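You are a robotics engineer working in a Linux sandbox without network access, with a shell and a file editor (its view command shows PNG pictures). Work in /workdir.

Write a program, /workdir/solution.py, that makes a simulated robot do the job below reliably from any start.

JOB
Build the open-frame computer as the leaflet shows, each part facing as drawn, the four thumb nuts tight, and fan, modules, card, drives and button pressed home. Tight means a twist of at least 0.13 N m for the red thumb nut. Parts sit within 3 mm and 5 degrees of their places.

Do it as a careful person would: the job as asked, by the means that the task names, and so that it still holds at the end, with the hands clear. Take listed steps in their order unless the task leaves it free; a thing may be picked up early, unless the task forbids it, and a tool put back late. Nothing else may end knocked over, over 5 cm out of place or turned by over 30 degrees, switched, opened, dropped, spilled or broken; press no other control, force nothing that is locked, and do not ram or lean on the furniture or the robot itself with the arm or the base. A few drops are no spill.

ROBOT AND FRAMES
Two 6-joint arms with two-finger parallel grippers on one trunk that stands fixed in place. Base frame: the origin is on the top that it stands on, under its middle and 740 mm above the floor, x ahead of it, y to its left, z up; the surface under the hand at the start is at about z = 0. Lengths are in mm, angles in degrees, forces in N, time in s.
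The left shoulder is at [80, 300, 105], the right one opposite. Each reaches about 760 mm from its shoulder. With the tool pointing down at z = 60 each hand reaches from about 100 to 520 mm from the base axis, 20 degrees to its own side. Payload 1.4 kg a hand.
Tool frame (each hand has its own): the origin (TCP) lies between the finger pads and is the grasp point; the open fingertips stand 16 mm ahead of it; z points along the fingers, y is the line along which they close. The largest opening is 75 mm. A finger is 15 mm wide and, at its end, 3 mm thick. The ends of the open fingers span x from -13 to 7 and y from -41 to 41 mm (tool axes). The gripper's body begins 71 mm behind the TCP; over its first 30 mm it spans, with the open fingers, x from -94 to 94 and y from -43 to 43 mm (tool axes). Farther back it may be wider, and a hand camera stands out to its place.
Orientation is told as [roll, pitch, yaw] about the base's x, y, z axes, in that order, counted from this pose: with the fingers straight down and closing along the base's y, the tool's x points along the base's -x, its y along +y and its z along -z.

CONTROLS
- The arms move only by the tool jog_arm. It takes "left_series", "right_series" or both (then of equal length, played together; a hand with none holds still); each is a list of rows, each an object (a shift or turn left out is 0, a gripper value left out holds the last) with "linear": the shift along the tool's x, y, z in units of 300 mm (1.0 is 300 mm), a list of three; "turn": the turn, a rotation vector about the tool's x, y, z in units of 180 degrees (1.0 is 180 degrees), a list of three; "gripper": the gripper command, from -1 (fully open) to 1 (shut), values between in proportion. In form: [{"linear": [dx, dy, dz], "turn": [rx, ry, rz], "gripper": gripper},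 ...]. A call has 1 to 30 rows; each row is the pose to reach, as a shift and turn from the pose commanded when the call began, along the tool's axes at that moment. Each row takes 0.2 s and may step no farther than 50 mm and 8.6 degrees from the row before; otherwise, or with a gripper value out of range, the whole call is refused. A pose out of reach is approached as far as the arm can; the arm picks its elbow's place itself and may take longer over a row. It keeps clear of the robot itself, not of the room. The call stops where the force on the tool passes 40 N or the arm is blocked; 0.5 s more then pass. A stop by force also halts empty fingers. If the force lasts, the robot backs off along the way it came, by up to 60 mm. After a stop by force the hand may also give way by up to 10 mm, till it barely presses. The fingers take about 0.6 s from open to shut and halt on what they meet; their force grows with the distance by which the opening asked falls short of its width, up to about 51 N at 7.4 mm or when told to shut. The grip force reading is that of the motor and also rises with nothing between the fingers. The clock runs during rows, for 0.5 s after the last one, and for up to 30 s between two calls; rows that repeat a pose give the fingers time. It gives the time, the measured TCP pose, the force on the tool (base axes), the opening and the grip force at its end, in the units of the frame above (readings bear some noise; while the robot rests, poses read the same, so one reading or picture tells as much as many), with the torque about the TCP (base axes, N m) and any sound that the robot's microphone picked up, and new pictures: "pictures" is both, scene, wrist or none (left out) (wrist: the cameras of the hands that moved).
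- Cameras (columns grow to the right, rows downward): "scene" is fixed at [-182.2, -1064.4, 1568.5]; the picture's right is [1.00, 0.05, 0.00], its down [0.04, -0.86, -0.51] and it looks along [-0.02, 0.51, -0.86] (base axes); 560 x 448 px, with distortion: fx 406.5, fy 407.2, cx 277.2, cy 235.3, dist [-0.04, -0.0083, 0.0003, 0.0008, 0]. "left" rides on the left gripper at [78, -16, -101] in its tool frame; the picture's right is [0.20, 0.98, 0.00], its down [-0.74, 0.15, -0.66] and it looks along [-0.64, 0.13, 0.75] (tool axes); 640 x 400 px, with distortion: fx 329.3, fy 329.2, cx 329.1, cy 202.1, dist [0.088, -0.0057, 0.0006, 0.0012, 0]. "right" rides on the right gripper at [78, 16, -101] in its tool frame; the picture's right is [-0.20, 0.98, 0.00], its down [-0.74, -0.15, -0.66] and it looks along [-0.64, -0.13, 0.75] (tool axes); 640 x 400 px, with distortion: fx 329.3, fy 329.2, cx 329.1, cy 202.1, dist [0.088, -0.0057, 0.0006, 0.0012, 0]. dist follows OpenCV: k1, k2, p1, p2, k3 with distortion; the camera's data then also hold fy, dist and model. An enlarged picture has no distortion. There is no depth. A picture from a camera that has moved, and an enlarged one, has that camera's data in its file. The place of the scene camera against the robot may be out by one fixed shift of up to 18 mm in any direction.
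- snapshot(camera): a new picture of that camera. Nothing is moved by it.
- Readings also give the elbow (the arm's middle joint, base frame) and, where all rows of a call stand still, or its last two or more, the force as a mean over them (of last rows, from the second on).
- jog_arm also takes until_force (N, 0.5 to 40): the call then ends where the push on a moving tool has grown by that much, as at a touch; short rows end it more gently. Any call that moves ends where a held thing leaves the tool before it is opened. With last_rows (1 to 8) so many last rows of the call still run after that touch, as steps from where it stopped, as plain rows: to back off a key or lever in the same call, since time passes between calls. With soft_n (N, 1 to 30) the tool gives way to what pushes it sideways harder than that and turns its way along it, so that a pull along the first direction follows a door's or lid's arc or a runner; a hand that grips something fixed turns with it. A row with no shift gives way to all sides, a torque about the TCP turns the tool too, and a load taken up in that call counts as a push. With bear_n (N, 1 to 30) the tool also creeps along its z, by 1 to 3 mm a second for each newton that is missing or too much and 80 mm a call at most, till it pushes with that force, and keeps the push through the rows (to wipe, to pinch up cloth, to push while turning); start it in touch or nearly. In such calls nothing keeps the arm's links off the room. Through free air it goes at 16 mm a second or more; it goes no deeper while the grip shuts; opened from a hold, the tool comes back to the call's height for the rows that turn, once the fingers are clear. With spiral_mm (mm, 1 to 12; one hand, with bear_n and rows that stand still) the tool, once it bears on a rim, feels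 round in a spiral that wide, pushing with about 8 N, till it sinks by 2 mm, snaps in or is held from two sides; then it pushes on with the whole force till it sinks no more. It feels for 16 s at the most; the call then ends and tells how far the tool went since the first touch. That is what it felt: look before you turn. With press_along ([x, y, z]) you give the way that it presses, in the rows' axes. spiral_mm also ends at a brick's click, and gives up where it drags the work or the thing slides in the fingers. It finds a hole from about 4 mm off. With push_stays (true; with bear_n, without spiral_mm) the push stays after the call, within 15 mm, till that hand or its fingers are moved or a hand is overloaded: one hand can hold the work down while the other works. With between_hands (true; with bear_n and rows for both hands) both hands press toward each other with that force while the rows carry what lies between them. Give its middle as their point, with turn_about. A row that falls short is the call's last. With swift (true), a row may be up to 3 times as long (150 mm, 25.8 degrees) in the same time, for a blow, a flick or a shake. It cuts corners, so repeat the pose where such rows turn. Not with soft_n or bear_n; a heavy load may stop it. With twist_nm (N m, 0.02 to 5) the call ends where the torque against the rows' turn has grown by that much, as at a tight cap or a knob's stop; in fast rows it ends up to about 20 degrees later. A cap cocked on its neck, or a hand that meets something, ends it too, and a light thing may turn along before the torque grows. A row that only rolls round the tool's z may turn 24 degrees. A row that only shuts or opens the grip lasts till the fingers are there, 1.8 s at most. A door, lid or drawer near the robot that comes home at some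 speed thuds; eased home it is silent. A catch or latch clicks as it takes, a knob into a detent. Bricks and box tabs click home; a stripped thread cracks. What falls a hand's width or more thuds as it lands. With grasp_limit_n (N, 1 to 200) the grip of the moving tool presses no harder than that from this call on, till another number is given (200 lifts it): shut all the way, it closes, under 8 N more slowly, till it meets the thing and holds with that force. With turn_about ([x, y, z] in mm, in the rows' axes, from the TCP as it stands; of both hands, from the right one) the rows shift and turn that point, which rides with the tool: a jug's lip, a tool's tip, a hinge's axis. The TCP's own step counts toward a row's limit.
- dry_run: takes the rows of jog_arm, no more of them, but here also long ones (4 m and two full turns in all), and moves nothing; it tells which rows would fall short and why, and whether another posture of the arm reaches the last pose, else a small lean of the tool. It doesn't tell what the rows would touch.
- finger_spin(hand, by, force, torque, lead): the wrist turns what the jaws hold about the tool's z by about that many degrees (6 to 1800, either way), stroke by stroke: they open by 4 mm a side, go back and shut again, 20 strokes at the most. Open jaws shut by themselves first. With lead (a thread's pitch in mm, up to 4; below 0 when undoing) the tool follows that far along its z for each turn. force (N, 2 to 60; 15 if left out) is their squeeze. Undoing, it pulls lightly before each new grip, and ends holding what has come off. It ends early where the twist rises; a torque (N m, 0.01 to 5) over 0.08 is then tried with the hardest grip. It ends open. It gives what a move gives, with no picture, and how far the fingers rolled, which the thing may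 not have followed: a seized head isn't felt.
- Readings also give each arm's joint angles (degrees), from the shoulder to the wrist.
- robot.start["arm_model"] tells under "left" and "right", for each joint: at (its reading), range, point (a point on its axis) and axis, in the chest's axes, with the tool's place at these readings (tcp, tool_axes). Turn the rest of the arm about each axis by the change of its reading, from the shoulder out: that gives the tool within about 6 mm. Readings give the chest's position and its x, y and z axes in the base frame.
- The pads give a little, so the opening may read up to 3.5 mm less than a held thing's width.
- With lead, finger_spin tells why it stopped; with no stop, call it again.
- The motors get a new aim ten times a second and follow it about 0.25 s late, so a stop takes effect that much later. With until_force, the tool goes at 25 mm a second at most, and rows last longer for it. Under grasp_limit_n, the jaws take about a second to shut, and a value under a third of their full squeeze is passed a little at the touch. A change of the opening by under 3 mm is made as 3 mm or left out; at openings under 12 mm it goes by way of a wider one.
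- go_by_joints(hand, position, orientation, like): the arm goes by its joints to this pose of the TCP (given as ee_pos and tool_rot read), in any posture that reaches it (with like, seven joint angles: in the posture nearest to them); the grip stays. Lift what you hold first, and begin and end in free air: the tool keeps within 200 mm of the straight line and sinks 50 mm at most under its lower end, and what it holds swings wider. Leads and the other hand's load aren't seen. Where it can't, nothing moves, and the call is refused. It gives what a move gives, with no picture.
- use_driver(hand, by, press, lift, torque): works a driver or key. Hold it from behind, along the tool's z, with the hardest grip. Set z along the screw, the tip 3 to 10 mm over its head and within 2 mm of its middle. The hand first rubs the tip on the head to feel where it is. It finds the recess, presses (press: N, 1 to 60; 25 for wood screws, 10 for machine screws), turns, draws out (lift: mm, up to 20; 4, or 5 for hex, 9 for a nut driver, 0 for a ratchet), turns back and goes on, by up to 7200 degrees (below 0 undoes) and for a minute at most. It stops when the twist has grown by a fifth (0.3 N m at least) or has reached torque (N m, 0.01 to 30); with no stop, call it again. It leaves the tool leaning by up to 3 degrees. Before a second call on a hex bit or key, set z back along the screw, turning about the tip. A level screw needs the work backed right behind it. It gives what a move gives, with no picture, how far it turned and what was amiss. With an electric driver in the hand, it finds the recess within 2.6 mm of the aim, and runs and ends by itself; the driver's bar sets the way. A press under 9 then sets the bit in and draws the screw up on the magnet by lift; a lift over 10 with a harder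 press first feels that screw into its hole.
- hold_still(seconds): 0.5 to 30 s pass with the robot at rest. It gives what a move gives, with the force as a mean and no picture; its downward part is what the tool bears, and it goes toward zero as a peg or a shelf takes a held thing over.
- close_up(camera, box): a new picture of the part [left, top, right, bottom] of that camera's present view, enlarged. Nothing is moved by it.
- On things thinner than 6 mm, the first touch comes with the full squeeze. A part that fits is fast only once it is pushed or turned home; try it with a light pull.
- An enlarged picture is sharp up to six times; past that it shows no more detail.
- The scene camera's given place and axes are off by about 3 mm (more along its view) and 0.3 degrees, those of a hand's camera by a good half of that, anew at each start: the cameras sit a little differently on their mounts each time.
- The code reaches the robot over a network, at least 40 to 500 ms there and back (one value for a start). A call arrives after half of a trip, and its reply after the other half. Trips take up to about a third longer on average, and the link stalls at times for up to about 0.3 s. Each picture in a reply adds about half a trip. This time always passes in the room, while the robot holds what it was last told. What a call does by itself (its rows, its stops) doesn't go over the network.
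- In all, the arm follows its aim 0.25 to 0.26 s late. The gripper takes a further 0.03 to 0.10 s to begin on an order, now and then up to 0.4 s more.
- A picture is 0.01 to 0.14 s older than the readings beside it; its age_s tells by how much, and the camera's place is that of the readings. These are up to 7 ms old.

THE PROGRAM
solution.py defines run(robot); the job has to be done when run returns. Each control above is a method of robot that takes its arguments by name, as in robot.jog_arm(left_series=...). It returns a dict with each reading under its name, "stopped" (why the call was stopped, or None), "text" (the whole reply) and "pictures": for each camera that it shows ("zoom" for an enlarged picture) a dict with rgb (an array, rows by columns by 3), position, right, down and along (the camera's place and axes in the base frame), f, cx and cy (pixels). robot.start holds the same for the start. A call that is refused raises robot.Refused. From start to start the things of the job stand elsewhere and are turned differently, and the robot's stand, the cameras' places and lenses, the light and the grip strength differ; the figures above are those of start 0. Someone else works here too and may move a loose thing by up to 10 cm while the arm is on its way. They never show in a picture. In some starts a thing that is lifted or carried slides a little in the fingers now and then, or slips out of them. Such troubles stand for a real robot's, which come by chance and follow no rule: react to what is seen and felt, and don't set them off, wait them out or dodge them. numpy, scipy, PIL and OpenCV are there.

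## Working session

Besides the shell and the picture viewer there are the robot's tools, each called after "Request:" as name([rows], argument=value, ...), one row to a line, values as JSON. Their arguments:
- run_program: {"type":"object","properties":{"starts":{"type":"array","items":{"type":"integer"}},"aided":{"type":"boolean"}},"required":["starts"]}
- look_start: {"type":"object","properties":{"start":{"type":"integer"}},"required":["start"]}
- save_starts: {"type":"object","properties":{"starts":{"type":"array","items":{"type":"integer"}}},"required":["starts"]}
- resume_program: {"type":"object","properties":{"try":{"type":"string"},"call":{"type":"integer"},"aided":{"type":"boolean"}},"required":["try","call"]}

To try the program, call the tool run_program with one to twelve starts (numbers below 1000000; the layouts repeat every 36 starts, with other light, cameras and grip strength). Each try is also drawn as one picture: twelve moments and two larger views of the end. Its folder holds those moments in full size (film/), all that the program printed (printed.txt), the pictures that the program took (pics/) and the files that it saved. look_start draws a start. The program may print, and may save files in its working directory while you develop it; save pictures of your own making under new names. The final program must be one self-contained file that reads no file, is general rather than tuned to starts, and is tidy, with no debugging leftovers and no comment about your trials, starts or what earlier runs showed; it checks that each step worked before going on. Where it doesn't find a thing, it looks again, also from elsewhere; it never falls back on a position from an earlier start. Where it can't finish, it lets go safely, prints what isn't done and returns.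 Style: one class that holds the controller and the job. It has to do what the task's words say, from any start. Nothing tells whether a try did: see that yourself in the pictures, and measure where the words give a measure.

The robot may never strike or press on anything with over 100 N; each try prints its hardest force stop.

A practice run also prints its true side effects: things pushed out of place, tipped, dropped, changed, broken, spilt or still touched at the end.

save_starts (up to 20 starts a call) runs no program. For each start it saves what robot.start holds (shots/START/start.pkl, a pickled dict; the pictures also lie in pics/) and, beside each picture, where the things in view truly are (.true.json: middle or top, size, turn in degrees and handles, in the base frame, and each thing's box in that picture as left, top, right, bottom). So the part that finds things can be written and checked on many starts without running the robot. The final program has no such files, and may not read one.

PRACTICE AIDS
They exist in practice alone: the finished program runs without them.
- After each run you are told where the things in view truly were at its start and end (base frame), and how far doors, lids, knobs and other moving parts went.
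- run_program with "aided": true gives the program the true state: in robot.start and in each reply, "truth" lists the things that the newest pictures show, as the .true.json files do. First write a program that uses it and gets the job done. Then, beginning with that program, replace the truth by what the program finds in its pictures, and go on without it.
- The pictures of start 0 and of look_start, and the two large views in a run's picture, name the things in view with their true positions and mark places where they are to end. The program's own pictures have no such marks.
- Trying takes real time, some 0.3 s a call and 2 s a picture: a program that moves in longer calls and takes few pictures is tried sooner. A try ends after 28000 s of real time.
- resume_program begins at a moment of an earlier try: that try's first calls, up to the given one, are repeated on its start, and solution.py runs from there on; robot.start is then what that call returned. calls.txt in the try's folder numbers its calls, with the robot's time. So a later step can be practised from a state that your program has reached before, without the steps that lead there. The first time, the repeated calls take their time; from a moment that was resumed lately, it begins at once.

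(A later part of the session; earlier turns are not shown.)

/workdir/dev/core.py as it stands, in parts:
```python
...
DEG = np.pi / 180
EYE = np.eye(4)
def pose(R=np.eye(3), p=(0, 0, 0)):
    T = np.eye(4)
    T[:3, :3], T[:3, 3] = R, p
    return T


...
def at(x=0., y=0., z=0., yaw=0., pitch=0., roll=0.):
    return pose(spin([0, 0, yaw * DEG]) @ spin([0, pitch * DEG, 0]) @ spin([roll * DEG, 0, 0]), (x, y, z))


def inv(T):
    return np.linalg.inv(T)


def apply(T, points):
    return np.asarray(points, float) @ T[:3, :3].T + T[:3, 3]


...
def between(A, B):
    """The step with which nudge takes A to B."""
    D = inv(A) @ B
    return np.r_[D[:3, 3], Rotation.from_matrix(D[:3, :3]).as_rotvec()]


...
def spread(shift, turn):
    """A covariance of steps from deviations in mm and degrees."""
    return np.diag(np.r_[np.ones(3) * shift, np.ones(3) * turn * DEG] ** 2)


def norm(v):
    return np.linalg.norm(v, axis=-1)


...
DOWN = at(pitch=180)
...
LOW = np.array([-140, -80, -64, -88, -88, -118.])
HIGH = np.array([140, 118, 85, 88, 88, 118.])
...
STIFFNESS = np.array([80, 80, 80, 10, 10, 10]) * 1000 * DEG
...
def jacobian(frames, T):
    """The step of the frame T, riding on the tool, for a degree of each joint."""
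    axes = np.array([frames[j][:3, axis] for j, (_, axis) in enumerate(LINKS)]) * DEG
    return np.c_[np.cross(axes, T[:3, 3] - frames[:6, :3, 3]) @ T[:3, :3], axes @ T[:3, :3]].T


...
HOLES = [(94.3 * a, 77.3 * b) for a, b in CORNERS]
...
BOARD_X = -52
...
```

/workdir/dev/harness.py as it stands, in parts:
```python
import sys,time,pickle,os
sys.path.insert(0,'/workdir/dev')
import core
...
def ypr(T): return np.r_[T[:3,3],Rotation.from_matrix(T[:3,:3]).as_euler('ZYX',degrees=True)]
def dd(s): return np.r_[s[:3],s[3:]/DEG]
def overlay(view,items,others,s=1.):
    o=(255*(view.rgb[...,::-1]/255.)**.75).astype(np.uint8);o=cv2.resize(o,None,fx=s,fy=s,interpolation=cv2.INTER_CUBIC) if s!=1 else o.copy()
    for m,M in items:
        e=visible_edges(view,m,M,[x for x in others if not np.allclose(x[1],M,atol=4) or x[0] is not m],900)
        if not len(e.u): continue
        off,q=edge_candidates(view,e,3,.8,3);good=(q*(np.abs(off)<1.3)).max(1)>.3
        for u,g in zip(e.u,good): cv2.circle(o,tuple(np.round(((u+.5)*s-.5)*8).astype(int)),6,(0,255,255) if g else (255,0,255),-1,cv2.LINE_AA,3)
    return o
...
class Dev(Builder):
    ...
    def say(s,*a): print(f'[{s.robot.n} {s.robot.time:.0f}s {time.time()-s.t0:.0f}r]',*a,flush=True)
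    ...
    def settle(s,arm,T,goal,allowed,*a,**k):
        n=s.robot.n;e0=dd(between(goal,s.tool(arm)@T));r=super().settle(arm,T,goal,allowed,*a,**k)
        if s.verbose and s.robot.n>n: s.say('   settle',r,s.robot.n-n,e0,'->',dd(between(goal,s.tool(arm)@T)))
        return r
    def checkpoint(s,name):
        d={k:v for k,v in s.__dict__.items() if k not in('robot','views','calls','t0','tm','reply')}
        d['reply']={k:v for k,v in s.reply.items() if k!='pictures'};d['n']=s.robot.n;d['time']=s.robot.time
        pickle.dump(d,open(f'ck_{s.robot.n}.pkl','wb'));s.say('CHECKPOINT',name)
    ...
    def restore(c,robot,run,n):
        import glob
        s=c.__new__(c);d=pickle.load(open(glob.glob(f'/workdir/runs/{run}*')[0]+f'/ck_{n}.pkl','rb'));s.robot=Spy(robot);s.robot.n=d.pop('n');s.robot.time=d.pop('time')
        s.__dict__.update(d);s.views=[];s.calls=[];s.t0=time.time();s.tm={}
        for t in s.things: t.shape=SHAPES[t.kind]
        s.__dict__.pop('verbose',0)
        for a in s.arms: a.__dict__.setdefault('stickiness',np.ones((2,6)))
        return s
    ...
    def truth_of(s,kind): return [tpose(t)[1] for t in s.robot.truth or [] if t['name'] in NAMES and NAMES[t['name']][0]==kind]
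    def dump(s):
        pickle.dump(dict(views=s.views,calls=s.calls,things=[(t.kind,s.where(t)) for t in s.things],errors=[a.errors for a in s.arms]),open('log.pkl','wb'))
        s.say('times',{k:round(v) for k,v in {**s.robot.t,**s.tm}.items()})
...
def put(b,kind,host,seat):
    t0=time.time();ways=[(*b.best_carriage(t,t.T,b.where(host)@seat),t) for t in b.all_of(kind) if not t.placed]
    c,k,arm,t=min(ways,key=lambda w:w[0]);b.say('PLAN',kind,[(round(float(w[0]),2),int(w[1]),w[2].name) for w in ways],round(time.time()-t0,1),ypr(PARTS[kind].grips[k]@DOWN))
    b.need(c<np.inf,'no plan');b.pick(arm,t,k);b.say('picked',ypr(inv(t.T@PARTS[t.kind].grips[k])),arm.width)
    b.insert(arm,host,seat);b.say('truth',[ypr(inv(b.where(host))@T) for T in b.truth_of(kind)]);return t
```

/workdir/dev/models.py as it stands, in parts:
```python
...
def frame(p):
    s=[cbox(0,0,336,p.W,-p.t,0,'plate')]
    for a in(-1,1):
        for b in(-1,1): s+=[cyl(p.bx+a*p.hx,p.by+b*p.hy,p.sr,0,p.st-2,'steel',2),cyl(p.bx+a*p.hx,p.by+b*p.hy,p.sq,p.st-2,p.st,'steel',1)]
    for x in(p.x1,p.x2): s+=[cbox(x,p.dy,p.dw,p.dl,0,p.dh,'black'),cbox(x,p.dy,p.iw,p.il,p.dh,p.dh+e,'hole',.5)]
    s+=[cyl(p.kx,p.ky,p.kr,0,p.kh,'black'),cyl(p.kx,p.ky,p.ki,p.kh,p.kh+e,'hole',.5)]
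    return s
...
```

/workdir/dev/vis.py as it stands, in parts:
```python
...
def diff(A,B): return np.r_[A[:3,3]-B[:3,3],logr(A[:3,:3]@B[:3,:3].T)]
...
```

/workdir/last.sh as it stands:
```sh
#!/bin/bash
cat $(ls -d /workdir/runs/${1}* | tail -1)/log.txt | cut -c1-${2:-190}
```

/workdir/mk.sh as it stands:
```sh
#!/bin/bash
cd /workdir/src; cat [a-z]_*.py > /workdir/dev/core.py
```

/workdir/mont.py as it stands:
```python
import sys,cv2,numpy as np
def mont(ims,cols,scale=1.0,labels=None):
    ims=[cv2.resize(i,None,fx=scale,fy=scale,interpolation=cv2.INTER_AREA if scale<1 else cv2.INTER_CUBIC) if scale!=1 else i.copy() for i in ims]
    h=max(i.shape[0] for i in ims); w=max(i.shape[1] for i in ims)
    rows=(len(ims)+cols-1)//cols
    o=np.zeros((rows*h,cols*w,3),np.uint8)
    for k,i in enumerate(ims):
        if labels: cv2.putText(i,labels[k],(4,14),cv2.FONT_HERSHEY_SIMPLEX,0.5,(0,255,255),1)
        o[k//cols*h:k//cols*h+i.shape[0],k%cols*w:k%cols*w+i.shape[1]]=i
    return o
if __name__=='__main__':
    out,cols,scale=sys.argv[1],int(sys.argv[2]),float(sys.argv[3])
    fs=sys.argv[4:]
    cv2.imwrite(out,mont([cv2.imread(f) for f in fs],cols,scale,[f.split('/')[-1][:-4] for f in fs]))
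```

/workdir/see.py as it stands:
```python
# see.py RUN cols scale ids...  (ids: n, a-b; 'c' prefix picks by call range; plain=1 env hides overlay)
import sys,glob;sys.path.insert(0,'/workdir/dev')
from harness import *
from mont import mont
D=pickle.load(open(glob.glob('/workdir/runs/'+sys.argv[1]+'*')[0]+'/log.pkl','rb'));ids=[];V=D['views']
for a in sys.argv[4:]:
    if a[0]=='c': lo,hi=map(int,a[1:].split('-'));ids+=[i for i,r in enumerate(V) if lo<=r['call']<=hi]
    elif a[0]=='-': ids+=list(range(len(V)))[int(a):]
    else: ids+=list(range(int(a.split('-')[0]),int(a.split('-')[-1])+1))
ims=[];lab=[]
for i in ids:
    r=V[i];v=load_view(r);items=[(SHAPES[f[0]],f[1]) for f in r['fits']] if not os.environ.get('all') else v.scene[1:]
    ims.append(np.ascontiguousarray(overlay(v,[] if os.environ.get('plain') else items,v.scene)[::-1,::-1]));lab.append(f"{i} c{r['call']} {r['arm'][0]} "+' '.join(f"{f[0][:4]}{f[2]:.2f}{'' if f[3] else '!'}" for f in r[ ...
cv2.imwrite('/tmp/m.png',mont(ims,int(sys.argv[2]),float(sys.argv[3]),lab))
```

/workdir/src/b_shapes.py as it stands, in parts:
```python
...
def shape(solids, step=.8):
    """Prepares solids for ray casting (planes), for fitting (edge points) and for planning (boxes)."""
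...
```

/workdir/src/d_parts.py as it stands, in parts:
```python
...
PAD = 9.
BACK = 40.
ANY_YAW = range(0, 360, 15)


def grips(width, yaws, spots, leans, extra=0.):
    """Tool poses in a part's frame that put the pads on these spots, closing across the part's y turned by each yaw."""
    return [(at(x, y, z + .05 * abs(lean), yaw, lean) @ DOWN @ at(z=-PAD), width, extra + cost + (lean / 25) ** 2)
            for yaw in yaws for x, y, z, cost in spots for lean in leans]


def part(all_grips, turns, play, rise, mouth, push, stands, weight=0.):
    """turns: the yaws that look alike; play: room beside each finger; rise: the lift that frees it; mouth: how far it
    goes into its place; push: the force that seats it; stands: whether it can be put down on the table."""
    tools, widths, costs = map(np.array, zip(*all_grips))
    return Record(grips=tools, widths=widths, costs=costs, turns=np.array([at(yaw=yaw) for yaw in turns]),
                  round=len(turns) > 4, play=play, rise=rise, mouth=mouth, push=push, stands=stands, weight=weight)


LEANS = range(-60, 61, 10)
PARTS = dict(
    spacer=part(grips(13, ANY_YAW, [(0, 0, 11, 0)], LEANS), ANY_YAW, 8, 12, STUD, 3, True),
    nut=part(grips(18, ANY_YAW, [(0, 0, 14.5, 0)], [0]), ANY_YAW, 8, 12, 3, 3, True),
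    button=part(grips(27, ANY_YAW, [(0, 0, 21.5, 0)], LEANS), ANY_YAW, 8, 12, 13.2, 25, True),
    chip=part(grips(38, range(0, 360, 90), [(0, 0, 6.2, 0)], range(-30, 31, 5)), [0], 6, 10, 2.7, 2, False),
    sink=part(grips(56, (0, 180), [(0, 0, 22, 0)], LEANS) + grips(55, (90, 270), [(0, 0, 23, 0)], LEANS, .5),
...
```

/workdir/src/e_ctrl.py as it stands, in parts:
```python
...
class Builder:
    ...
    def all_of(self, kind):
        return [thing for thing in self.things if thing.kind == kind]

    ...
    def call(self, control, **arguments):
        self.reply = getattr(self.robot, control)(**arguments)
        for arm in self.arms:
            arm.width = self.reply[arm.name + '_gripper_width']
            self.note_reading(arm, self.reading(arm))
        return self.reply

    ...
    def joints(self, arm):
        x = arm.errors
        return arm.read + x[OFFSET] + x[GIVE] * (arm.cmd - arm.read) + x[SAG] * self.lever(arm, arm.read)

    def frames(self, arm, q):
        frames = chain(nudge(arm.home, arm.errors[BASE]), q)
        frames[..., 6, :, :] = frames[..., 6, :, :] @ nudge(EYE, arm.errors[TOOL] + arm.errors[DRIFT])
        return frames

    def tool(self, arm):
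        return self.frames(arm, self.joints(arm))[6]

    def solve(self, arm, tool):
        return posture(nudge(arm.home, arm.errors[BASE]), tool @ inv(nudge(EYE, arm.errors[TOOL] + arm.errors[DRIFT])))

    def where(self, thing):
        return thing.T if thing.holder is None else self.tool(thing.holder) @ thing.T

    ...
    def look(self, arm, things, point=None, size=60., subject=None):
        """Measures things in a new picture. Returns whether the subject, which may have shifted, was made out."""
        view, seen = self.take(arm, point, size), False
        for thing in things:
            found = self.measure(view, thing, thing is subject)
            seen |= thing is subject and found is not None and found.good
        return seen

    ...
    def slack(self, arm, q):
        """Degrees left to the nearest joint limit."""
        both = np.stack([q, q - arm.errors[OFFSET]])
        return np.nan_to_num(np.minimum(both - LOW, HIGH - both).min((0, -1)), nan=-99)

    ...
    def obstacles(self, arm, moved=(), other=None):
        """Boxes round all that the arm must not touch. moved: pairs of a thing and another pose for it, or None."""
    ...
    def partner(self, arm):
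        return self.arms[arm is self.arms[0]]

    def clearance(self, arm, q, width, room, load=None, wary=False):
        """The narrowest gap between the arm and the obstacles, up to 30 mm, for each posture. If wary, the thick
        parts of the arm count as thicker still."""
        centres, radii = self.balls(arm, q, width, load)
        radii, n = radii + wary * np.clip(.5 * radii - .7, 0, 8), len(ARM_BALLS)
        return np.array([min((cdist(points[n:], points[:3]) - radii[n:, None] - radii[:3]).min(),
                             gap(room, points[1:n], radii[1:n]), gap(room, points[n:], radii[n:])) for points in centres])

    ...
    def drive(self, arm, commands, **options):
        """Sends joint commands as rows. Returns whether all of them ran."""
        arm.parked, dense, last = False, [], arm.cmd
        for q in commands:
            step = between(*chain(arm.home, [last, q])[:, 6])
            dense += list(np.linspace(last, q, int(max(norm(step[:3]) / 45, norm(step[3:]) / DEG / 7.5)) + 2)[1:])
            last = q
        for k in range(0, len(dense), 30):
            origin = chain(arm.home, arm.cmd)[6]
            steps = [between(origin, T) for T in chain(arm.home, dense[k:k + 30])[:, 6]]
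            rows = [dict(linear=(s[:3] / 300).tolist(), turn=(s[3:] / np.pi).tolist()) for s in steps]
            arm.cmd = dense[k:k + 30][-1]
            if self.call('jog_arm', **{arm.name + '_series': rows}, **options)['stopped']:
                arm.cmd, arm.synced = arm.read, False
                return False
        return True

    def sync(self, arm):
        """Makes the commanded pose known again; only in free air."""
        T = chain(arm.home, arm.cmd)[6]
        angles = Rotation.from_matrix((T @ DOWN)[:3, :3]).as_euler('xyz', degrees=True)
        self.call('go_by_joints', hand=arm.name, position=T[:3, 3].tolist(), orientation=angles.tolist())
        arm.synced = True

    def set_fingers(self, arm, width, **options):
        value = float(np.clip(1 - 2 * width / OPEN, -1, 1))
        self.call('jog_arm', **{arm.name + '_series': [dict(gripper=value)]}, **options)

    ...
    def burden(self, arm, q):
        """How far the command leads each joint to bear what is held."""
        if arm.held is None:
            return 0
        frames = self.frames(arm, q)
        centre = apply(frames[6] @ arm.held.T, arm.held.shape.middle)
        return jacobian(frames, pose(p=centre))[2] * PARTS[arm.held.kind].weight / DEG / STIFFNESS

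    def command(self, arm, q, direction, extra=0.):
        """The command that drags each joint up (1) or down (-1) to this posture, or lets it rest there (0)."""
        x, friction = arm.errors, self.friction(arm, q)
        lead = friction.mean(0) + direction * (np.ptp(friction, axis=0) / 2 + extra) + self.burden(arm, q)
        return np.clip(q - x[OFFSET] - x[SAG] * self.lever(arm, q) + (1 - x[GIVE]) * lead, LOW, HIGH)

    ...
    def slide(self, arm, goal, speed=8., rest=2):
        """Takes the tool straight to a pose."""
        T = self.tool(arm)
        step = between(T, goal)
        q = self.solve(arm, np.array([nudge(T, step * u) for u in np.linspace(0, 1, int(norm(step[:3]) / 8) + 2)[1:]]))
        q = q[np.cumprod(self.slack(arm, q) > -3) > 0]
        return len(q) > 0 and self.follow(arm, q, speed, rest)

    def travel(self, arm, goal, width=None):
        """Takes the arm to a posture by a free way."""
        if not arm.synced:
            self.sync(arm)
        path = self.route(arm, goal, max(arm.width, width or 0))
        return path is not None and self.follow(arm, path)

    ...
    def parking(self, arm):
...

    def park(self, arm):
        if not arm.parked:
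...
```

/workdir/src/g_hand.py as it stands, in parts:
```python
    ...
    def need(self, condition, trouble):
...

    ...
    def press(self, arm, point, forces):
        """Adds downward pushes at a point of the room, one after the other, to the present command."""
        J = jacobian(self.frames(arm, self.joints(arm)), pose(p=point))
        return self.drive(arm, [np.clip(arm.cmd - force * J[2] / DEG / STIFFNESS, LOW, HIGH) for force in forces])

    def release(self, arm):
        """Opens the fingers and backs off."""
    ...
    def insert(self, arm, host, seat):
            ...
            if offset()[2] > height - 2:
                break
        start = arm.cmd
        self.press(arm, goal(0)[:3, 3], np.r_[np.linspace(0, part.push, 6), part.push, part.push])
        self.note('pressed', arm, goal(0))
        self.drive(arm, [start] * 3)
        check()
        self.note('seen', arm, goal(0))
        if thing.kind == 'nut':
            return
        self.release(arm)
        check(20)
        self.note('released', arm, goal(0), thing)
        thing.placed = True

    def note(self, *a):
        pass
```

```bash
cd /workdir; ./last.sh 024 170; python see.py 024 2 .8 -4
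```

```text
[357 652s 9r] sweep 130.0 [ 1.    0.34  0.2   0.21  0.26 -0.68] F [2.2, -0.5, 2.9] [-0.04, -0.07, 0.07] [-0.49 -0.95  1.3   0.49 -0.87  1.25] 16.2 12.7
[360 653s 11r]   nut [ -0.24   0.02   0.68 -40.01   0.78  -0.89] [array([  0.65,   0.93,   1.29, 118.18])]
[360 653s 11r] CHECKPOINT nut
[363 669s 16r] sweep 130.0 [ 1.19  0.08  1.29  0.21  0.15 -0.92] F [2.0, -0.6, 2.1] [-0.01, -0.01, 0.12] [-0.59 -0.97  1.09  0.73 -0.79  1.34] 16.3 10.4
[366 670s 18r]   nut [ -0.2    0.1    0.99 -40.01   0.75  -0.85] [array([ 0.65,  0.93,  1.29, 73.18])]
[366 670s 18r] CHECKPOINT nut
[369 683s 23r] sweep 0.0 [-0.76  0.08  0.9   0.11 -0.01 -1.28] F [-3.2, 1.9, 1.9] [0.0, -0.03, 0.17] [-0.68  0.83 -0.85 -0.8   0.26  1.56] 16.3 12.5
[370 687s 26r] sweep 65.0 [-1.08  0.51  1.56 -0.12 -0.01 -0.89] F [3.2, -1.4, 1.5] [-0.01, -0.01, 0.14] [-0.45 -1.02  0.97  0.25 -0.48  1.49] 17.2 16.9
[371 692s 28r] sweep 130.0 [-0.11 -0.16  1.44  0.31 -0.29 -0.23] F [2.2, -2.0, -0.6] [0.03, -0.03, 0.06] [-0.57 -0.87  1.05  0.61 -0.43  0.75] 16.2 12.3
[374 693s 30r]   nut [ -0.27   0.13   0.77 -40.01   0.75  -0.84] [array([ 0.65,  0.93,  1.29, 71.18])]
[374 693s 30r] CHECKPOINT nut
[377 705s 34r] sweep 0.0 [-0.65  0.09  0.68  0.1  -0.01 -1.27] F [-2.1, 0.8, 0.7] [0.09, 0.05, 0.18] [-0.67  0.86 -0.83 -0.85  0.26  1.56] 16.2 12.6
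[378 710s 37r] sweep 65.0 [-0.86  0.41  1.35 -0.01 -0.   -0.79] F [2.4, -1.1, 1.8] [0.01, -0.01, 0.14] [-0.49 -1.    0.99  0.15 -0.39  1.35] 17.2 17.8
[379 714s 39r] sweep 130.0 [ 0.29  0.01  1.24  0.11 -0.14  0.12] F [2.7, -1.5, 1.8] [-0.03, -0.04, 0.03] [-0.55 -0.66  0.91  0.71 -0.58  0.47] 16.3 13.6
[382 715s 41r]   nut [ -0.33   0.14   0.78 -40.02   0.75  -0.83] [array([ 0.65,  0.93,  1.29, 68.18])]
[382 715s 41r] CHECKPOINT nut
[385 728s 45r] sweep 0.0 [-0.25  0.14  1.07 -0.12  0.22 -0.79] F [-2.3, 2.1, 0.9] [0.05, 0.03, 0.13] [-0.54  0.6  -0.72 -0.99  0.18  1.29] 16.3 10.4
[386 732s 48r] sweep 65.0 [ 0.13  0.64  1.49  0.11  0.21 -0.82] F [3.5, -1.8, 0.5] [-0.02, -0.04, 0.12] [-0.62 -1.07  0.99 -0.01 -0.38  1.22] 17.2 15.2
[387 736s 50r] sweep 130.0 [ 1.08  0.16  1.29  0.24 -0.03 -0.48] F [2.3, -0.2, 1.1] [-0.01, 0.0, 0.05] [-0.67 -0.91  1.08  0.68 -0.67  0.85] 16.6 12.2
[390 738s 52r]   nut [ -0.4    0.17   0.76 -40.02   0.75  -0.82] [array([ 0.64,  0.93,  1.29, 66.18])]
[390 738s 52r] CHECKPOINT nut
[393 750s 56r] sweep 0.0 [ 0.32 -0.36  0.85  0.07 -0.23 -0.51] F [-2.3, 1.8, 1.1] [0.0, 0.1, 0.07] [-0.36  1.11 -1.05 -0.71  0.15  1.27] 16.3 11.3
[394 755s 59r] sweep 65.0 [-0.05  0.88  1.46  0.23 -0.01 -1.3 ] F [2.3, -1.8, 0.4] [0.02, -0.06, 0.14] [-0.8  -1.01  0.98  0.08 -0.21  1.43] 17.0 15.8
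[395 759s 61r] sweep 130.0 [ 2.09 -0.03  1.32  0.14 -0.01 -0.52] F [3.8, -1.1, 1.4] [-0.03, 0.04, 0.07] [-0.87 -0.76  0.95  0.74 -0.7   0.65] 16.7 14.0
[398 760s 63r]   nut [ -0.44   0.23   0.9  -40.02   0.76  -0.8 ] [array([ 0.64,  0.93,  1.29, 65.18])]
[398 760s 63r] CHECKPOINT nut
[401 773s 68r] sweep 0.0 [ 0.36 -0.16  0.34 -0.12  0.23 -0.64] F [-2.8, 0.6, -0.2] [0.0, 0.0, 0.09] [-0.42  0.72 -0.65 -1.17  0.19  1.3 ] 16.8 26.2
[402 778s 71r] sweep 65.0 [ 0.39  0.66  0.62 -0.1   0.12 -1.95] F [4.4, -0.9, 1.6] [0.01, 0.0, 0.25] [-0.7  -0.9   1.04 -0.09 -0.52  2.12] 16.0 21.2
[403 782s 74r] sweep 130.0 [-0.41 -0.23  0.44 -0.29 -0.11 -0.84] F [3.0, -1.0, 1.6] [0.03, 0.05, 0.19] [-0.37 -0.37  0.87  0.84 -0.66  1.55] 17.0 27.0
[406 783s 75r]   nut [ -0.46   0.32   0.95 -40.02   0.76  -0.79] [array([ 0.64,  0.93,  1.29, 50.18])]
[406 783s 75r] CHECKPOINT nut
[409 796s 81r] sweep 0.0 [-0.46  0.07 -1.25 -0.02 -0.1  -1.58] F [-2.9, 1.5, 1.7] [0.08, 0.03, 0.21] [-0.61  1.05 -0.55 -1.3   0.14  1.91] 16.9 33.0
[410 800s 84r] sweep 65.0 [-0.15  0.62 -0.23 -0.01 -0.18 -0.34] F [2.3, -1.0, 2.6] [-0.06, 0.02, 0.03] [-0.57 -0.61  1.02 -0.13 -0.33  0.86] 16.0 28.6
[411 804s 87r] sweep 130.0 [ 0.34 -0.24 -0.28 -0.16 -0.01 -2.  ] F [3.1, -1.7, 1.5] [-0.01, 0.13, 0.25] [-0.5  -0.65  1.23  0.64 -0.74  2.42] 16.7 32.5
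[414 805s 89r]   nut [ -0.51   0.29   0.96 -40.02   0.74  -0.85] [array([ 0.64,  0.94,  1.29, 42.18])]
[414 805s 89r] CHECKPOINT nut
[417 818s 94r] sweep 0.0 [ 0.03  0.24 -0.86  0.29 -0.23 -0.34] F [-1.8, 0.4, 0.7] [0.18, 0.1, 0.0] [-0.56  1.28 -0.82 -1.02  0.32  0.87] 16.0 53.9
[418 822s 97r] sweep 65.0 [ 0.21  0.93 -0.58 -0.22 -0.54 -4.42] F [3.1, -0.1, 3.6] [-0.15, -0.03, 0.58] [-1.13 -0.46  1.02  0.09 -0.38  3.8 ] 15.8 54.3
[419 826s 100r] sweep 130.0 [ 0.95  0.17 -0.11  0.07  0.1  -1.8 ] F [2.4, -2.2, 2.6] [0.08, 0.13, 0.3] [-0.58 -0.94  1.39  0.54 -0.81  2.13] 16.7 53.5
[422 827s 102r]   nut [ -0.47   0.35   1.33 -40.02   0.72  -0.86] [array([0.64, 0.94, 1.29, 9.18])]
[422 827s 102r] CHECKPOINT nut
[422 827s 102r] times {'jog_arm': 89, 'close_up': 7, 'fit': 5}
```

```bash
cd /workdir
python - <<'E'
p='src/e_ctrl.py';s=open(p).read()
s=s.replace("""            dense += list(np.linspace(last, q, int(max(norm(step[:3]) / 45, norm(step[3:]) / DEG / 7.5)) + 2)[1:])""",
"""            rows = max(norm(step[:3]) / 45, norm(step[3:]) / DEG / 7.5) / (3 if options.get('swift') else 1)
            dense += list(np.linspace(last, q, int(rows) + 2)[1:])""")
s=s.replace("""    def command(self, arm, q, direction, extra=0.):""","""    def thrust(self, arm, q, point):
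        \"\"\"How far the command leads each joint for a newton of downward push at a point of the room.\"\"\"
        return -jacobian(self.frames(arm, q), pose(p=point))[2] / DEG / STIFFNESS

    def command(self, arm, q, direction, extra=0.):""")
s=s.replace("""        frames = self.frames(arm, q)
        centre = apply(frames[6] @ arm.held.T, arm.held.shape.middle)
        return jacobian(frames, pose(p=centre))[2] * PARTS[arm.held.kind].weight / DEG / STIFFNESS
""","""        centre = apply(self.frames(arm, q)[6] @ arm.held.T, arm.held.shape.middle)
        return -PARTS[arm.held.kind].weight * self.thrust(arm, q, centre)
""")
open(p,'w').write(s)
p='src/g_hand.py';s=open(p).read()
s=s.replace("""        J = jacobian(self.frames(arm, self.joints(arm)), pose(p=point))
        return self.drive(arm, [np.clip(arm.cmd - force * J[2] / DEG / STIFFNESS, LOW, HIGH) for force in forces])""",
"""        thrust = self.thrust(arm, self.joints(arm), point)
        return self.drive(arm, [np.clip(arm.cmd + force * thrust, LOW, HIGH) for force in forces])""")
s=s.replace("""        if thing.kind == 'nut':
            return
""","")
s=s.replace("""    def note(self, *a):""","""    # ------------------------------------------------------------ turning nuts

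    def stroke(self, arm, nut, seat):
        \"\"\"The best way for an arm to turn a nut on its seat: its worth, and the tool poses of a stroke in the seat's frame.\"\"\"
        room, best = self.obstacles(arm, [(nut, None)], (self.parking(self.partner(arm)), 0)), (0, None)
        for lean in (0, 10, -10, 20, -20, 30, -30, 40, -40):
            if best[0] < LONGEST_STROKE - abs(lean):
                tools = np.array([T for T, _, _ in grips(18, range(720, 0, -6), [(0, 0, 14.5, 0)], [lean])])
                q = self.solve(arm, seat @ tools[:60])
                free = np.minimum(self.slack(arm, q), self.slack(arm, self.solve(arm, at(z=25) @ seat @ tools[:60]))) > 4
                free[free] = self.clearance(arm, q[free], NUT_OPENING, room, wary=True) > .5
                for usable, run in itertools.groupby(range(120), lambda k: free[k % 60]):
                    run = list(run)
                    spare = max(len(run) - LONGEST_STROKE // 6, 0) // 2
                    run = run[spare:len(run) - spare]
                    if usable and 6 * len(run) - abs(lean) > best[0]:
                        best = 6 * len(run) - abs(lean), tools[run]
        return best

    def sweep(self, arm, tools, push=0., **options):
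        \"\"\"Takes the tool through poses, one a row, pushing down.\"\"\"
        q = self.solve(arm, tools)
        directions = np.clip(np.diff(q, axis=0, prepend=[self.joints(arm)]) / .1, -1, 1)
        commands = [self.command(arm, goal, direction) + push * self.thrust(arm, goal, T[:3, 3])
                    for goal, direction, T in zip(q, directions, tools)]
        return self.drive(arm, np.clip(commands + commands[-1:], LOW, HIGH), swift=True, **options)

    def tighten(self, nut, host, seat):
        (worth, tools), arm = max(((self.stroke(arm, nut, self.where(host) @ seat), arm) for arm in self.arms), key=lambda way: way[0][0])
        self.say('stroke', arm.name, worth, len(tools))
        n = len(tools) - 1
        tools = tools[np.unique(np.r_[0, 1:n:2, n - 1, n])]
        hosts = self.all_of('frame') + self.all_of('board')

        def axis():
            return self.where(host) @ seat @ at(z=max(between(self.where(host) @ seat, nut.T)[2], 0))

        def check():
            self.cov[nut.states, nut.states] += spread([.1, .1, 1], .1)
            self.look(arm, hosts + [nut], axis()[:3, 3], 80, nut)
            self.say('  nut', between(self.where(host) @ seat, nut.T), [ypr(inv(self.where(host) @ seat)@T)[:4] for T in self.truth_of('nut') if norm(T[:2,3]-nut.T[:2,3])<20])

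        self.park(self.partner(arm))
        self.need(self.travel(arm, self.solve(arm, at(z=25) @ axis() @ tools[-1]), NUT_OPENING), 'no way to it')
        self.set_fingers(arm, NUT_OPENING)
        check()
        self.slide(arm, axis() @ tools[-1], 5)
        for count in range(30):
            self.sweep(arm, axis() @ tools[::-1])
            self.say('back', dd(between(axis() @ tools[0], self.tool(arm))))
            if count % 3 == 0:
                check()
            self.set_fingers(arm, 0)
            turned = self.sweep(arm, axis() @ tools, 2, twist_nm=.2)
            self.say('stroke', dd(between(axis() @ tools[-1], self.tool(arm))), self.reply[arm.name + '_force'], self.reply[arm.name + '_ft_torque'])
            self.set_fingers(arm, NUT_OPENING)
            if not turned:
                break
            nut.T = nut.T @ at(z=-PITCH * n / 60)
        check()
        self.call('jog_arm', **{arm.name + '_series': [dict(linear=[0, 0, -k / 30]) for k in (1, 2, 3)]})
        arm.cmd = arm.read

    def note(self, *a):""")
open(p,'w').write(s)
p='src/d_parts.py';s=open(p).read()
s=s.replace("BACK = 40.\n","BACK = 40.\nNUT_OPENING = 29.\nLONGEST_STROKE = 204\nPITCH = .7\n")
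s=s.replace("nut=part(grips(18, ANY_YAW, [(0, 0, 14.5, 0)], [0]), ANY_YAW, 8, 12, 3, 3, True)","nut=part(grips(18, ANY_YAW, [(0, 0, 14.5, 0)], LEANS), ANY_YAW, 8, 12, 12.4, 3, True)")
open(p,'w').write(s)
p='dev/harness.py';s=open(p).read()
s=s.replace("def overlay(","core.ypr=ypr;core.dd=dd\ndef overlay(")
open(p,'w').write(s)
E
./mk.sh; cat > solution.py <<'E'
import sys; sys.path.insert(0,'/workdir/dev')
from harness import *
def run(robot):
    b=Dev.restore(robot,'022_start21',288);b.cheat=True;b.verbose=1
    try:
        fr=b.all_of('frame')[0];bo=b.all_of('board')[0];arm=b.arms[0];t=arm.held
        b.release(arm);t.placed=True
        b.tighten(t,fr,at(BOARD_X+HOLES[0][0],HOLES[0][1],17.6))
        b.checkpoint('nut1')
        S=at(BOARD_X+HOLES[1][0],HOLES[1][1],17.6)
        t=put(b,'nut',fr,S);b.verbose=0;b.tighten(t,fr,S)
        b.checkpoint('nut2')
    finally: b.dump()
E
```

```text
(no output)
```

Request:
resume_program(try="022_start21", call=288, aided=true)

```text
start 21: the program ran to its end; ended at 911 s after 183 calls; force stops 0; side effects: none; picture: runs/025_start21/film.png
truly, at the start (base frame, mm): open frame middle [304.0, 52.0, 23.0], turned -88.0 degrees; green motherboard middle [305.0, 353.0, 36.0], turned -89.0 degrees; white spacer middle [496.0, -165.0, 8.0], turned 57.0 degrees; white spacer middle [415.0, -162.0, 8.0], turned 138.0 degrees; red thumb nut middle [393.0, -204.0, 10.0], turned -73.0 degrees; red thumb nut middle [389.0, -319.0, 10.0], turned -37.0 degrees; heat sink fan middle [272.0, 607.0, 8.0], turned 88.0 degrees; ram module middle [529.0, 335.0, 21.0], turned -121.0 degrees; ram module middle [562.0, 315.0, 21.0], turned -121.0 degrees; graphics card middle [280.0, -466.0, 42.0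], turned -117.0 degrees; solid-state drive middle [409.0, 527.0, 54.0], turned -111.0 degrees; solid-state drive middle [423.0, 565.0, 54.0], turned -111.0 degrees; start button middle [483.0, -120.0, 12.0], turned 91.0 degrees; module stand middle [546.0, 325.0, 5.0], turned -121.0 degrees; card stand middle [283.0, -469.0, 8.0], turned -117.0 degrees; drive stand middle [416.0, 546.0, 11.0], turned -111.0 degrees
truly, at the end (base frame, mm): open frame middle [304.0, 52.0, 23.0], turned -88.0 degrees; green motherboard middle [302.0, 104.0, 48.0], turned -88.0 degrees; white spacer middle [382.0, 206.0, 24.0], turned 76.0 degrees; red thumb nut middle [435.0, 70.0, 10.0], turned -36.0 degrees; red thumb nut middle [382.0, 12.0, 44.0], turned -167.0 degrees; red thumb nut middle [389.0, -319.0, 10.0], turned -37.0 degrees; heat sink fan middle [272.0, 607.0, 8.0], turned 88.0 degrees; ram module middle [529.0, 335.0, 21.0], turned -121.0 degrees; ram module middle [562.0, 315.0, 21.0], turned -121.0 degrees; graphics card middle [280.0, -466.0, 42.0], turned -117.0 degrees; solid-state drive middle [409.0, 527.0, 54.0], turned -111.0 degrees; solid-state drive middle [423.0, 565.0, 54.0], turned -111.0 degrees; start button middle [483.0, -120.0, 12.0], turned 91.0 degrees; computer leaflet middle [632.0, 10.0, 133.0], turned -90.0 degrees; card stand middle [283.0, -469.0, 8.0], turned -117.0 degrees; motherboard rest middle [305.0, 353.0, 10.0], turned -89.0 degrees
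```

```bash
cd /workdir; ./last.sh 025 150
```

```text
[290 474s 1r] stroke left 204 34
[296 492s 6r]   nut [-0.14 -0.06  5.09  0.01  0.02  1.58] [array([ 0.58,  0.62,  5.32, 88.19])]
[298 499s 8r] back [ 0.16 -0.14 -0.83  0.13  0.12  0.77]
[299 499s 8r]   nut [-0.12 -0.18  5.14 -0.    0.01  1.58] [array([ 0.58,  0.61,  5.32, 88.19])]
[301 506s 14r] stroke [ 1.73  0.2  -0.37  0.02  0.03 -0.56] [2.6, -2.1, 3.6] [-0.04, -0.08, 0.05]
[303 512s 15r] back [-0.56 -1.4  -1.08 -0.03  0.03  0.33]
[305 522s 21r] stroke [ 0.29  0.36 -0.56  0.03  0.04 -0.24] [3.9, -0.7, 2.2] [-0.03, 0.05, 0.04]
[307 527s 23r] back [ 0.39 -0.49 -1.15  0.31  0.01  0.26]
[309 534s 28r] stroke [ 1.52  0.39 -0.56  0.03  0.04 -0.42] [1.7, -1.7, 4.2] [-0.03, -0.07, 0.07]
[311 539s 29r] back [-0.43 -0.57 -1.3   0.09  0.02  0.33]
[312 539s 30r]   nut [-0.11 -0.23  3.9  -0.    0.01  1.58] [array([   0.59,    0.6 ,    4.32, -151.81])]
[314 546s 34r] stroke [ 1.42  0.06 -0.63 -0.53 -0.17 -0.56] [2.8, -2.1, 3.8] [-0.01, 0.05, 0.06]
[316 552s 35r] back [ 0.16 -1.32 -0.28  0.08  0.13  0.59]
[318 559s 40r] stroke [ 1.27  0.27 -0.07  0.05  0.37 -0.59] [3.1, -1.0, 2.7] [-0.08, -0.01, 0.07]
[320 564s 41r] back [-0.18 -0.69  0.45  0.09  0.02  0.47]
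[322 572s 49r] stroke [ 1.12  0.06  0.7  -0.18  0.27 -0.13] [3.9, -0.7, 1.1] [0.05, 0.27, 0.1]
[324 577s 50r] back [ 0.18 -0.74 -0.38  0.18 -0.1   0.39]
[325 577s 51r]   nut [-0.09 -0.24  2.68 -0.01  0.01  1.58] [array([  0.59,   0.6 ,   3.32, -19.81])]
[327 585s 57r] stroke [ 1.31  0.04  0.17 -0.06  0.25 -0.72] [2.7, -1.4, 2.8] [-0.09, 0.08, 0.05]
[329 590s 59r] back [ 0.33 -0.86 -0.33  0.18 -0.21  0.42]
[331 596s 65r] stroke [ 0.51 -0.14 -0.16 -0.18  0.15 -0.57] [4.1, -0.7, 2.0] [0.02, 0.07, 0.06]
[333 601s 66r] back [-0.98 -0.01 -0.45  0.19 -0.1   0.33]
[335 608s 73r] stroke [ 0.6  -0.11  0.16  0.14 -0.09 -0.5 ] [3.2, -0.9, 0.9] [-0.02, -0.05, 0.07]
[337 613s 74r] back [ 0.78 -0.84  0.23  0.08  0.02  0.53]
[338 613s 75r]   nut [-0.07 -0.26  1.6  -0.01  0.    1.58] [array([  0.59,   0.59,   2.32, 102.19])]
[340 621s 82r] stroke [ 1.53  0.13  0.66  0.15  0.36 -0.61] [1.9, -1.0, 1.5] [-0.04, -0.08, 0.04]
[342 626s 84r] back [ 0.48 -0.24 -1.04  0.19  0.01  0.74]
[344 634s 92r] stroke [ 1.2   0.3  -0.45 -0.06  0.12 -2.1 ] [2.2, -0.2, 4.0] [-0.13, 0.05, 0.23]
[346 639s 94r] back [ 0.31 -0.44  0.88  0.08 -0.1   0.86]
  STOP 348 jog_arm stopped in row 6 (left hand): the torque grew by the amount asked; the commanded pose is now the measured one
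[348 643s 96r] stroke [   0.89    0.48    0.89   -0.04    0.38 -154.93] [1.7, 0.9, 2.5] [-0.19, -0.04, -0.26]
[350 644s 97r]   nut [-0.05 -0.26  1.1  -0.01  0.01  1.58] [array([ 0.58,  0.6 ,  1.32, 45.19])]
[351 645s 98r] CHECKPOINT nut1
[351 645s 100r] PLAN nut [(0.84, 83, 'right'), (0.85, 5, 'right'), (0.87, 4, 'left')] 2.6 [ -0.    -1.56  23.86  90.   -10.     0.  ]
[361 665s 106r]    settle 1 1 [-1.04  0.06 -1.62 -0.17  0.05 -0.23] -> [-0.12  0.2   0.09 -0.16  0.43 -0.17]
[364 668s 108r] picked [-0.07 -0.07 -0.02  0.04  0.15 -0.21] 16.8
[371 682s 118r]   hover nut [-3.11 -2.23  4.54 -0.22  0.06  0.54] F [1.2, 1.0, 0.1] w 16.8 v13
    v15 nut score 0.34 n 164 step [-0.04 -0.22  0.22  0.56 -0.24 -0.  ] BAD
[375 686s 121r]    settle 2 2 [-2.95 -1.63  4.76 -0.23  0.21  0.4 ] -> [-0.59  0.61  4.89  0.57 -0.99 -2.3 ]
[383 695s 125r]    settle 6 6 [ 0.17  1.01  4.82  0.65 -1.02 -2.4 ] -> [-0.54  0.49  5.26  0.62 -0.99 -1.91]
[385 695s 127r]   settled nut [-0.27  0.87  4.09  0.72 -0.98 -2.01] F [1.4, 0.5, 0.2] w 16.7 v19
[386 697s 128r]   dipped nut [-0.31 -0.65 -4.32 -0.37 -1.54 -2.02] F [-1.2, -2.4, 0.4] w 16.7 v19
[388 697s 129r]   seen nut [-0.09 -0.13 -5.22 -0.28 -1.58 -2.06] F [-1.2, -2.4, 0.4] w 16.7 v21
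[389 699s 130r]   down nut [ 0.39  0.44  4.65  0.55 -0.26 -0.03] F [4.2, 4.9, 3.5] w 16.7 v21
[390 700s 131r]   down nut [-0.71  0.03  4.18  0.62 -0.27  0.14] F [-0.8, 0.7, 7.0] w 16.7 v21
[391 702s 132r]   pressed nut [-0.88 -0.14  4.16  0.57 -0.1   0.14] F [1.3, 1.6, 10.7] w 16.7 v21
    v23 nut score 0.34 n 163 step [-0.01 -0.56  0.7   0.15 -0.12  0.  ] BAD
[394 704s 135r]   seen nut [-0.21  0.65  4.18  0.61 -0.13  0.09] F [-0.4, 0.1, 7.5] w 16.7 v23
[398 709s 138r]   released nut [-0.11 -0.01  4.78 -0.11  0.1   0.09] F [-0.9, -0.5, -1.1] w 33.7 v25
[398 709s 138r] truth [array([-14.1 , 132.16, -15.55,  52.2 ,   0.09,  -0.04]), array([42.22, 77.42, 22.51, 15.2 ,  0.05, -0.08]), array([373.26,  73.
[398 709s 138r] stroke left 200 35
[403 725s 142r]   nut [-0.32 -0.24  5.79  0.    0.    0.26] [array([-0.09,  0.11,  4.92, 15.2 ])]
[405 732s 144r] back [ 2.01  1.53 -1.2  -0.12  0.46  0.66]
[406 732s 144r]   nut [-0.26 -0.28  4.84 -0.    0.    0.26] [array([-0.09,  0.11,  4.92, 15.2 ])]
[408 738s 149r] stroke [ 1.72 -0.87 -1.5   0.08  0.32 -0.84] [-0.1, 0.8, 0.3] [0.06, -0.05, 0.09]
[410 743s 150r] back [ 1.78  1.11 -1.11  0.09  0.23  0.55]
[412 750s 155r] stroke [ 2.8  -0.84 -1.05 -0.02  0.54 -0.85] [2.5, -1.2, 2.1] [0.02, 0.12, 0.04]
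[414 755s 157r] back [ 1.19  1.72  0.16 -0.08  0.24  0.74]
[416 761s 161r] stroke [ 1.31 -1.1   0.77  0.18  0.3  -0.81] [0.6, 0.0, 1.1] [-0.05, -0.04, 0.04]
[418 766s 162r] back [ 1.82  3.57  0.01 -0.58  0.27  0.97]
[419 766s 163r]   nut [-0.26 -0.29  3.68 -0.   -0.    0.26] [array([ -0.09,   0.11,   3.92, 125.2 ])]
[421 774s 168r] stroke [ 2.06 -0.9   0.25  0.15  0.45 -0.62] [1.4, -1.6, -0.1] [0.09, -0.03, 0.07]
[423 780s 170r] back [ 2.27  2.28  0.48 -0.15  0.24  0.75]
[425 786s 174r] stroke [ 1.76 -0.99  0.93  0.28  0.31 -0.92] [0.5, -0.1, -0.6] [0.06, 0.05, 0.08]
[427 792s 176r] back [ 3.06  1.66  0.11 -0.15  0.23  0.88]
[429 798s 182r] stroke [ 3.13 -1.13  0.47  0.29  0.42 -0.96] [1.4, 0.0, 0.8] [-0.16, -0.17, 0.1]
[431 803s 184r] back [ 1.91  2.72  0.44 -0.46  0.13  0.96]
[432 803s 184r]   nut [-0.26 -0.3   2.54 -0.   -0.    0.26] [array([  -0.09,    0.11,    2.92, -121.8 ])]
[434 810s 191r] stroke [ 2.83 -1.23  0.56  0.13  0.57 -0.73] [1.4, -2.2, -0.1] [0.12, 0.08, 0.07]
[436 816s 193r] back [ 1.82  3.22 -0.65 -0.53  0.02  0.44]
[438 822s 201r] stroke [ 1.48 -0.94 -0.5   0.31  0.2  -0.82] [-0.1, -1.0, 0.1] [-0.11, -0.03, 0.05]
[440 828s 203r] back [ 1.95  2.53 -0.77 -0.35  0.11  0.86]
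[442 834s 210r] stroke [ 2.9  -0.99 -0.76  0.34  0.44 -0.74] [0.7, -0.1, 0.1] [-0.06, -0.13, 0.06]
[444 840s 212r] back [ 2.98 -0.44 -0.98  0.38  0.18  0.78]
[445 840s 212r]   nut [-0.26 -0.3   1.34 -0.   -0.    0.26] [array([ -0.09,   0.11,   1.92, -10.8 ])]
[447 846s 219r] stroke [ 2.8  -0.72 -0.75  0.1   0.57 -1.05] [1.5, -1.3, 0.0] [0.0, 0.01, 0.06]
[449 852s 220r] back [ 1.48  2.55 -1.06 -0.52  0.12  0.42]
[451 858s 225r] stroke [ 0.51 -0.64 -0.59 -0.15 -0.58 -1.27] [3.5, -3.8, 5.1] [-0.05, 0.12, 0.18]
[453 864s 227r] back [ 3.34 -0.24 -2.01  0.37  0.41  0.57]
[455 870s 231r] stroke [ 0.36 -0.99 -1.01 -0.1  -0.68 -0.95] [0.2, -1.4, 1.7] [0.05, 0.08, 0.16]
[457 876s 233r] back [ 1.14  2.85 -1.94 -0.26  0.11  0.63]
[458 876s 233r]   nut [-0.26 -0.3   0.65 -0.   -0.    0.26] [array([ -0.09,   0.11,   0.91, -75.8 ])]
[460 884s 240r] stroke [ 0.56 -0.54 -0.61 -0.25 -0.65 -1.16] [-0.3, -3.2, 1.8] [0.03, 0.04, 0.15]
[462 890s 242r] back [ 2.76 -1.19 -1.07  0.53  0.4   0.75]
[464 898s 248r] stroke [ 0.23 -1.11 -0.3   0.12 -0.34 -1.03] [-0.5, 0.1, 1.1] [0.02, -0.03, 0.08]
[466 903s 250r] back [ 2.59  1.49 -2.22  0.01  0.2   0.88]
  STOP 468 jog_arm stopped in row 13 (left hand): the held thing left the tool; the commanded pose is now the measured one
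[468 908s 254r] stroke [ -0.66  13.12  -1.96 -16.38  -1.88 -73.29] [1.0, -0.3, -0.2] [-0.02, 0.04, -0.05]
[470 909s 255r]   nut [-0.17 -0.32  0.66 -0.   -0.    0.26] [array([ -0.09,   0.11,   0.91, -78.8 ])]
[471 911s 255r] CHECKPOINT nut2
[471 911s 255r] times {'jog_arm': 227, 'close_up': 13, 'go_by_joints': 1, 'snapshot': 2, 'route': 0, 'fit': 6}
```

```bash
cd /workdir; cat > solution.py <<'E'
import sys; sys.path.insert(0,'/workdir/dev')
from harness import *
def run(robot):
    b=Dev.restore(robot,'025_start21',471);b.cheat=True;b.verbose=0
    try:
        fr=b.all_of('frame')[0];bo=b.all_of('board')[0];arm=b.arms[0]
        S=at(BOARD_X+HOLES[1][0],HOLES[1][1],17.6);nut=min(b.all_of('nut'),key=lambda t:norm((inv(fr.T@S)@t.T)[:3,3]))
        b.sync(arm)
        worth,tools=b.stroke(arm,nut,fr.T@S);b.say(ypr(tools[0]@DOWN),ypr(tools[-1]@DOWN))
        def check():
            b.look(arm,[fr,bo,nut],nut.T[:3,3],80,nut);b.say('  nut',between(fr.T@S,nut.T),[ypr(inv(fr.T@S)@T)[:4] for T in b.truth_of('nut') if norm(T[:2,3]-nut.T[:2,3])<20])
        for shut in (0,1):
            b.travel(arm,b.solve(arm,at(z=25)@fr.T@S@tools[0]));check();b.slide(arm,fr.T@S@tools[0],5);b.settle(arm,EYE,fr.T@S@tools[0],[.7,.7,1.5,2,2,3]);check()
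            if shut: b.set_fingers(arm,0)
            out=[]
            for k in range(1,len(tools),1 if shut else 3):
                ok=b.sweep(arm,fr.T@S@tools[k:k+1],1);out.append([b.reply['left_ft_torque'][2],(arm.cmd-arm.read)[5],arm.width])
                if not ok: break
                if shut and k%11==0: check()
            b.say(np.array(out).T)
            b.set_fingers(arm,NUT_OPENING);check();b.slide(arm,at(z=25)@b.tool(arm))
    finally: b.dump()
E
```

```text
(no output)
```

Request:
resume_program(try="025_start21", call=471, aided=true)

```text
start 21: the program ran to its end; ended at 996 s after 73 calls; force stops 0; side effects: none; picture: runs/026_start21/film.png
truly, at the start (base frame, mm): open frame middle [304.0, 52.0, 23.0], turned -88.0 degrees; green motherboard middle [305.0, 353.0, 36.0], turned -89.0 degrees; white spacer middle [496.0, -165.0, 8.0], turned 57.0 degrees; white spacer middle [415.0, -162.0, 8.0], turned 138.0 degrees; red thumb nut middle [393.0, -204.0, 10.0], turned -73.0 degrees; red thumb nut middle [389.0, -319.0, 10.0], turned -37.0 degrees; heat sink fan middle [272.0, 607.0, 8.0], turned 88.0 degrees; ram module middle [529.0, 335.0, 21.0], turned -121.0 degrees; ram module middle [562.0, 315.0, 21.0], turned -121.0 degrees; graphics card middle [280.0, -466.0, 42.0], turned -117.0 degrees; solid-state drive middle [409.0, 527.0, 54.0], turned -111.0 degrees; solid-state drive middle [423.0, 565.0, 54.0], turned -111.0 degrees; start button middle [483.0, -120.0, 12.0], turned 91.0 degrees; module stand middle [546.0, 325.0, 5.0], turned -121.0 degrees; card stand middle [283.0, -469.0, 8.0], turned -117.0 degrees; drive stand middle [416.0, 546.0, 11.0], turned -111.0 degrees
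truly, at the end (base frame, mm): open frame middle [304.0, 52.0, 23.0], turned -88.0 degrees; green motherboard middle [302.0, 104.0, 48.0], turned -88.0 degrees; white spacer middle [382.0, 206.0, 24.0], turned 76.0 degrees; white spacer middle [382.0, 13.0, 24.0], turned -11.0 degrees; white spacer middle [222.0, 196.0, 24.0], turned -130.0 degrees; red thumb nut middle [382.0, 12.0, 44.0], turned -175.0 degrees; red thumb nut middle [222.0, 196.0, 44.0], turned -43.0 degrees; heat sink fan middle [272.0, 607.0, 8.0], turned 88.0 degrees; ram module middle [529.0, 335.0, 21.0], turned -121.0 degrees; ram module middle [562.0, 315.0, 21.0], turned -121.0 degrees; graphics card middle [280.0, -466.0, 42.0], turned -117.0 degrees; solid-state drive middle [409.0, 527.0, 54.0], turned -111.0 degrees; solid-state drive middle [423.0, 565.0, 54.0], turned -111.0 degrees; computer leaflet middle [632.0, 10.0, 133.0], turned -90.0 degrees; card stand middle [283.0, -469.0, 8.0], turned -117.0 degrees; motherboard rest middle [305.0, 353.0, 10.0], turned -89.0 degrees
```

```bash
cd /workdir; ./last.sh 026 250; python see.py 026 3 .7 4-9
```

```text
[472 911s 0r] [  1.26  -0.92  23.86 144.   -10.     0.  ] [ -0.92   1.26  23.86 -54.   -10.     0.  ]
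[475 919s 2r]   nut [-0.29 -0.33  0.91 -0.   -0.    0.26] [array([ -0.09,   0.11,   0.91, -78.8 ])]
[479 924s 4r]   nut [-0.28 -0.33  0.88 -0.   -0.    0.26] [array([ -0.09,   0.11,   0.91, -78.8 ])]
[490 935s 6r] [[ 0.06  0.05  0.03  0.01  0.06  0.01  0.04  0.04  0.05  0.02  0.03]
 [ 0.98  1.42  1.3   1.23  1.39  1.18  1.31  1.49  1.46  1.57  1.58]
 [29.   29.   29.   29.   29.   29.   29.   29.   29.   29.   29.  ]]
[492 936s 7r]   nut [-0.35 -0.46  1.04 -0.   -0.    0.26] [array([ -0.1 ,   0.1 ,   0.92, -78.8 ])]
[496 948s 10r]   nut [-0.33 -0.45  1.02 -0.   -0.    0.26] [array([ -0.1 ,   0.11,   0.92, -78.8 ])]
[504 958s 13r]   nut [-0.3  -0.44  0.98 -0.   -0.    0.26] [array([ -0.09,   0.1 ,   0.92, -78.8 ])]
[517 970s 21r]   nut [-0.28 -0.45  0.96 -0.   -0.    0.26] [array([ -0.09,   0.1 ,   0.91, -80.8 ])]
[529 981s 29r]   nut [-0.31 -0.42  0.92 -0.   -0.    0.26] [array([ -0.09,   0.1 ,   0.91, -84.8 ])]
[541 992s 37r]   nut [-0.32 -0.54  1.13 -0.   -0.    0.26] [array([ -0.09,   0.1 ,   0.92, -86.8 ])]
[541 992s 37r] [[ 0.15  0.05  0.1   0.42  0.62  0.5   0.42  0.34  0.2   0.07  0.12  0.45  0.58  0.53  0.42  0.31  0.17  0.05  0.15  0.5   0.58  0.47  0.4   0.25  0.15  0.01  0.18  0.55  0.55  0.45  0.34  0.25  0.12]
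 [ 1.75  1.14  1.3   3.02  4.55  3.89  3.24  2.51  2.2   1.45  1.54  3.34  4.54  3.91  3.44  2.72  2.06  1.37  1.89  3.86  4.49  3.76  3.09  2.35  1.58  1.42  2.15  4.06  4.37  3.8   3.25  2.58  1.87]
 [16.6  16.3  15.8  15.6  15.8  16.4  16.7  16.7  16.6  16.2  15.7  15.6  16.   16.4  16.7  16.7  16.6  16.1  15.7  15.7  16.1  16.6  16.7  16.7  16.6  16.   15.6  15.7  16.2  16.6  16.7  16.7  16.4 ]]
[543 994s 38r]   nut [-0.29 -0.43  0.96 -0.   -0.    0.26] [array([ -0.09,   0.1 ,   0.91, -86.8 ])]
[544 996s 38r] times {'go_by_joints': 0, 'jog_arm': 31, 'close_up': 5, 'route': 0, 'fit': 1}Traceback (most recent call last):
  File "/workdir/see.py", line 12, in <module>
    r=V[i];v=load_view(r);items=[(SHAPES[f[0]],f[1]) for f in r['fits']] if not os.environ.get('all') else v.scene[1:]
      ~^^^
IndexError: list index out of range
```

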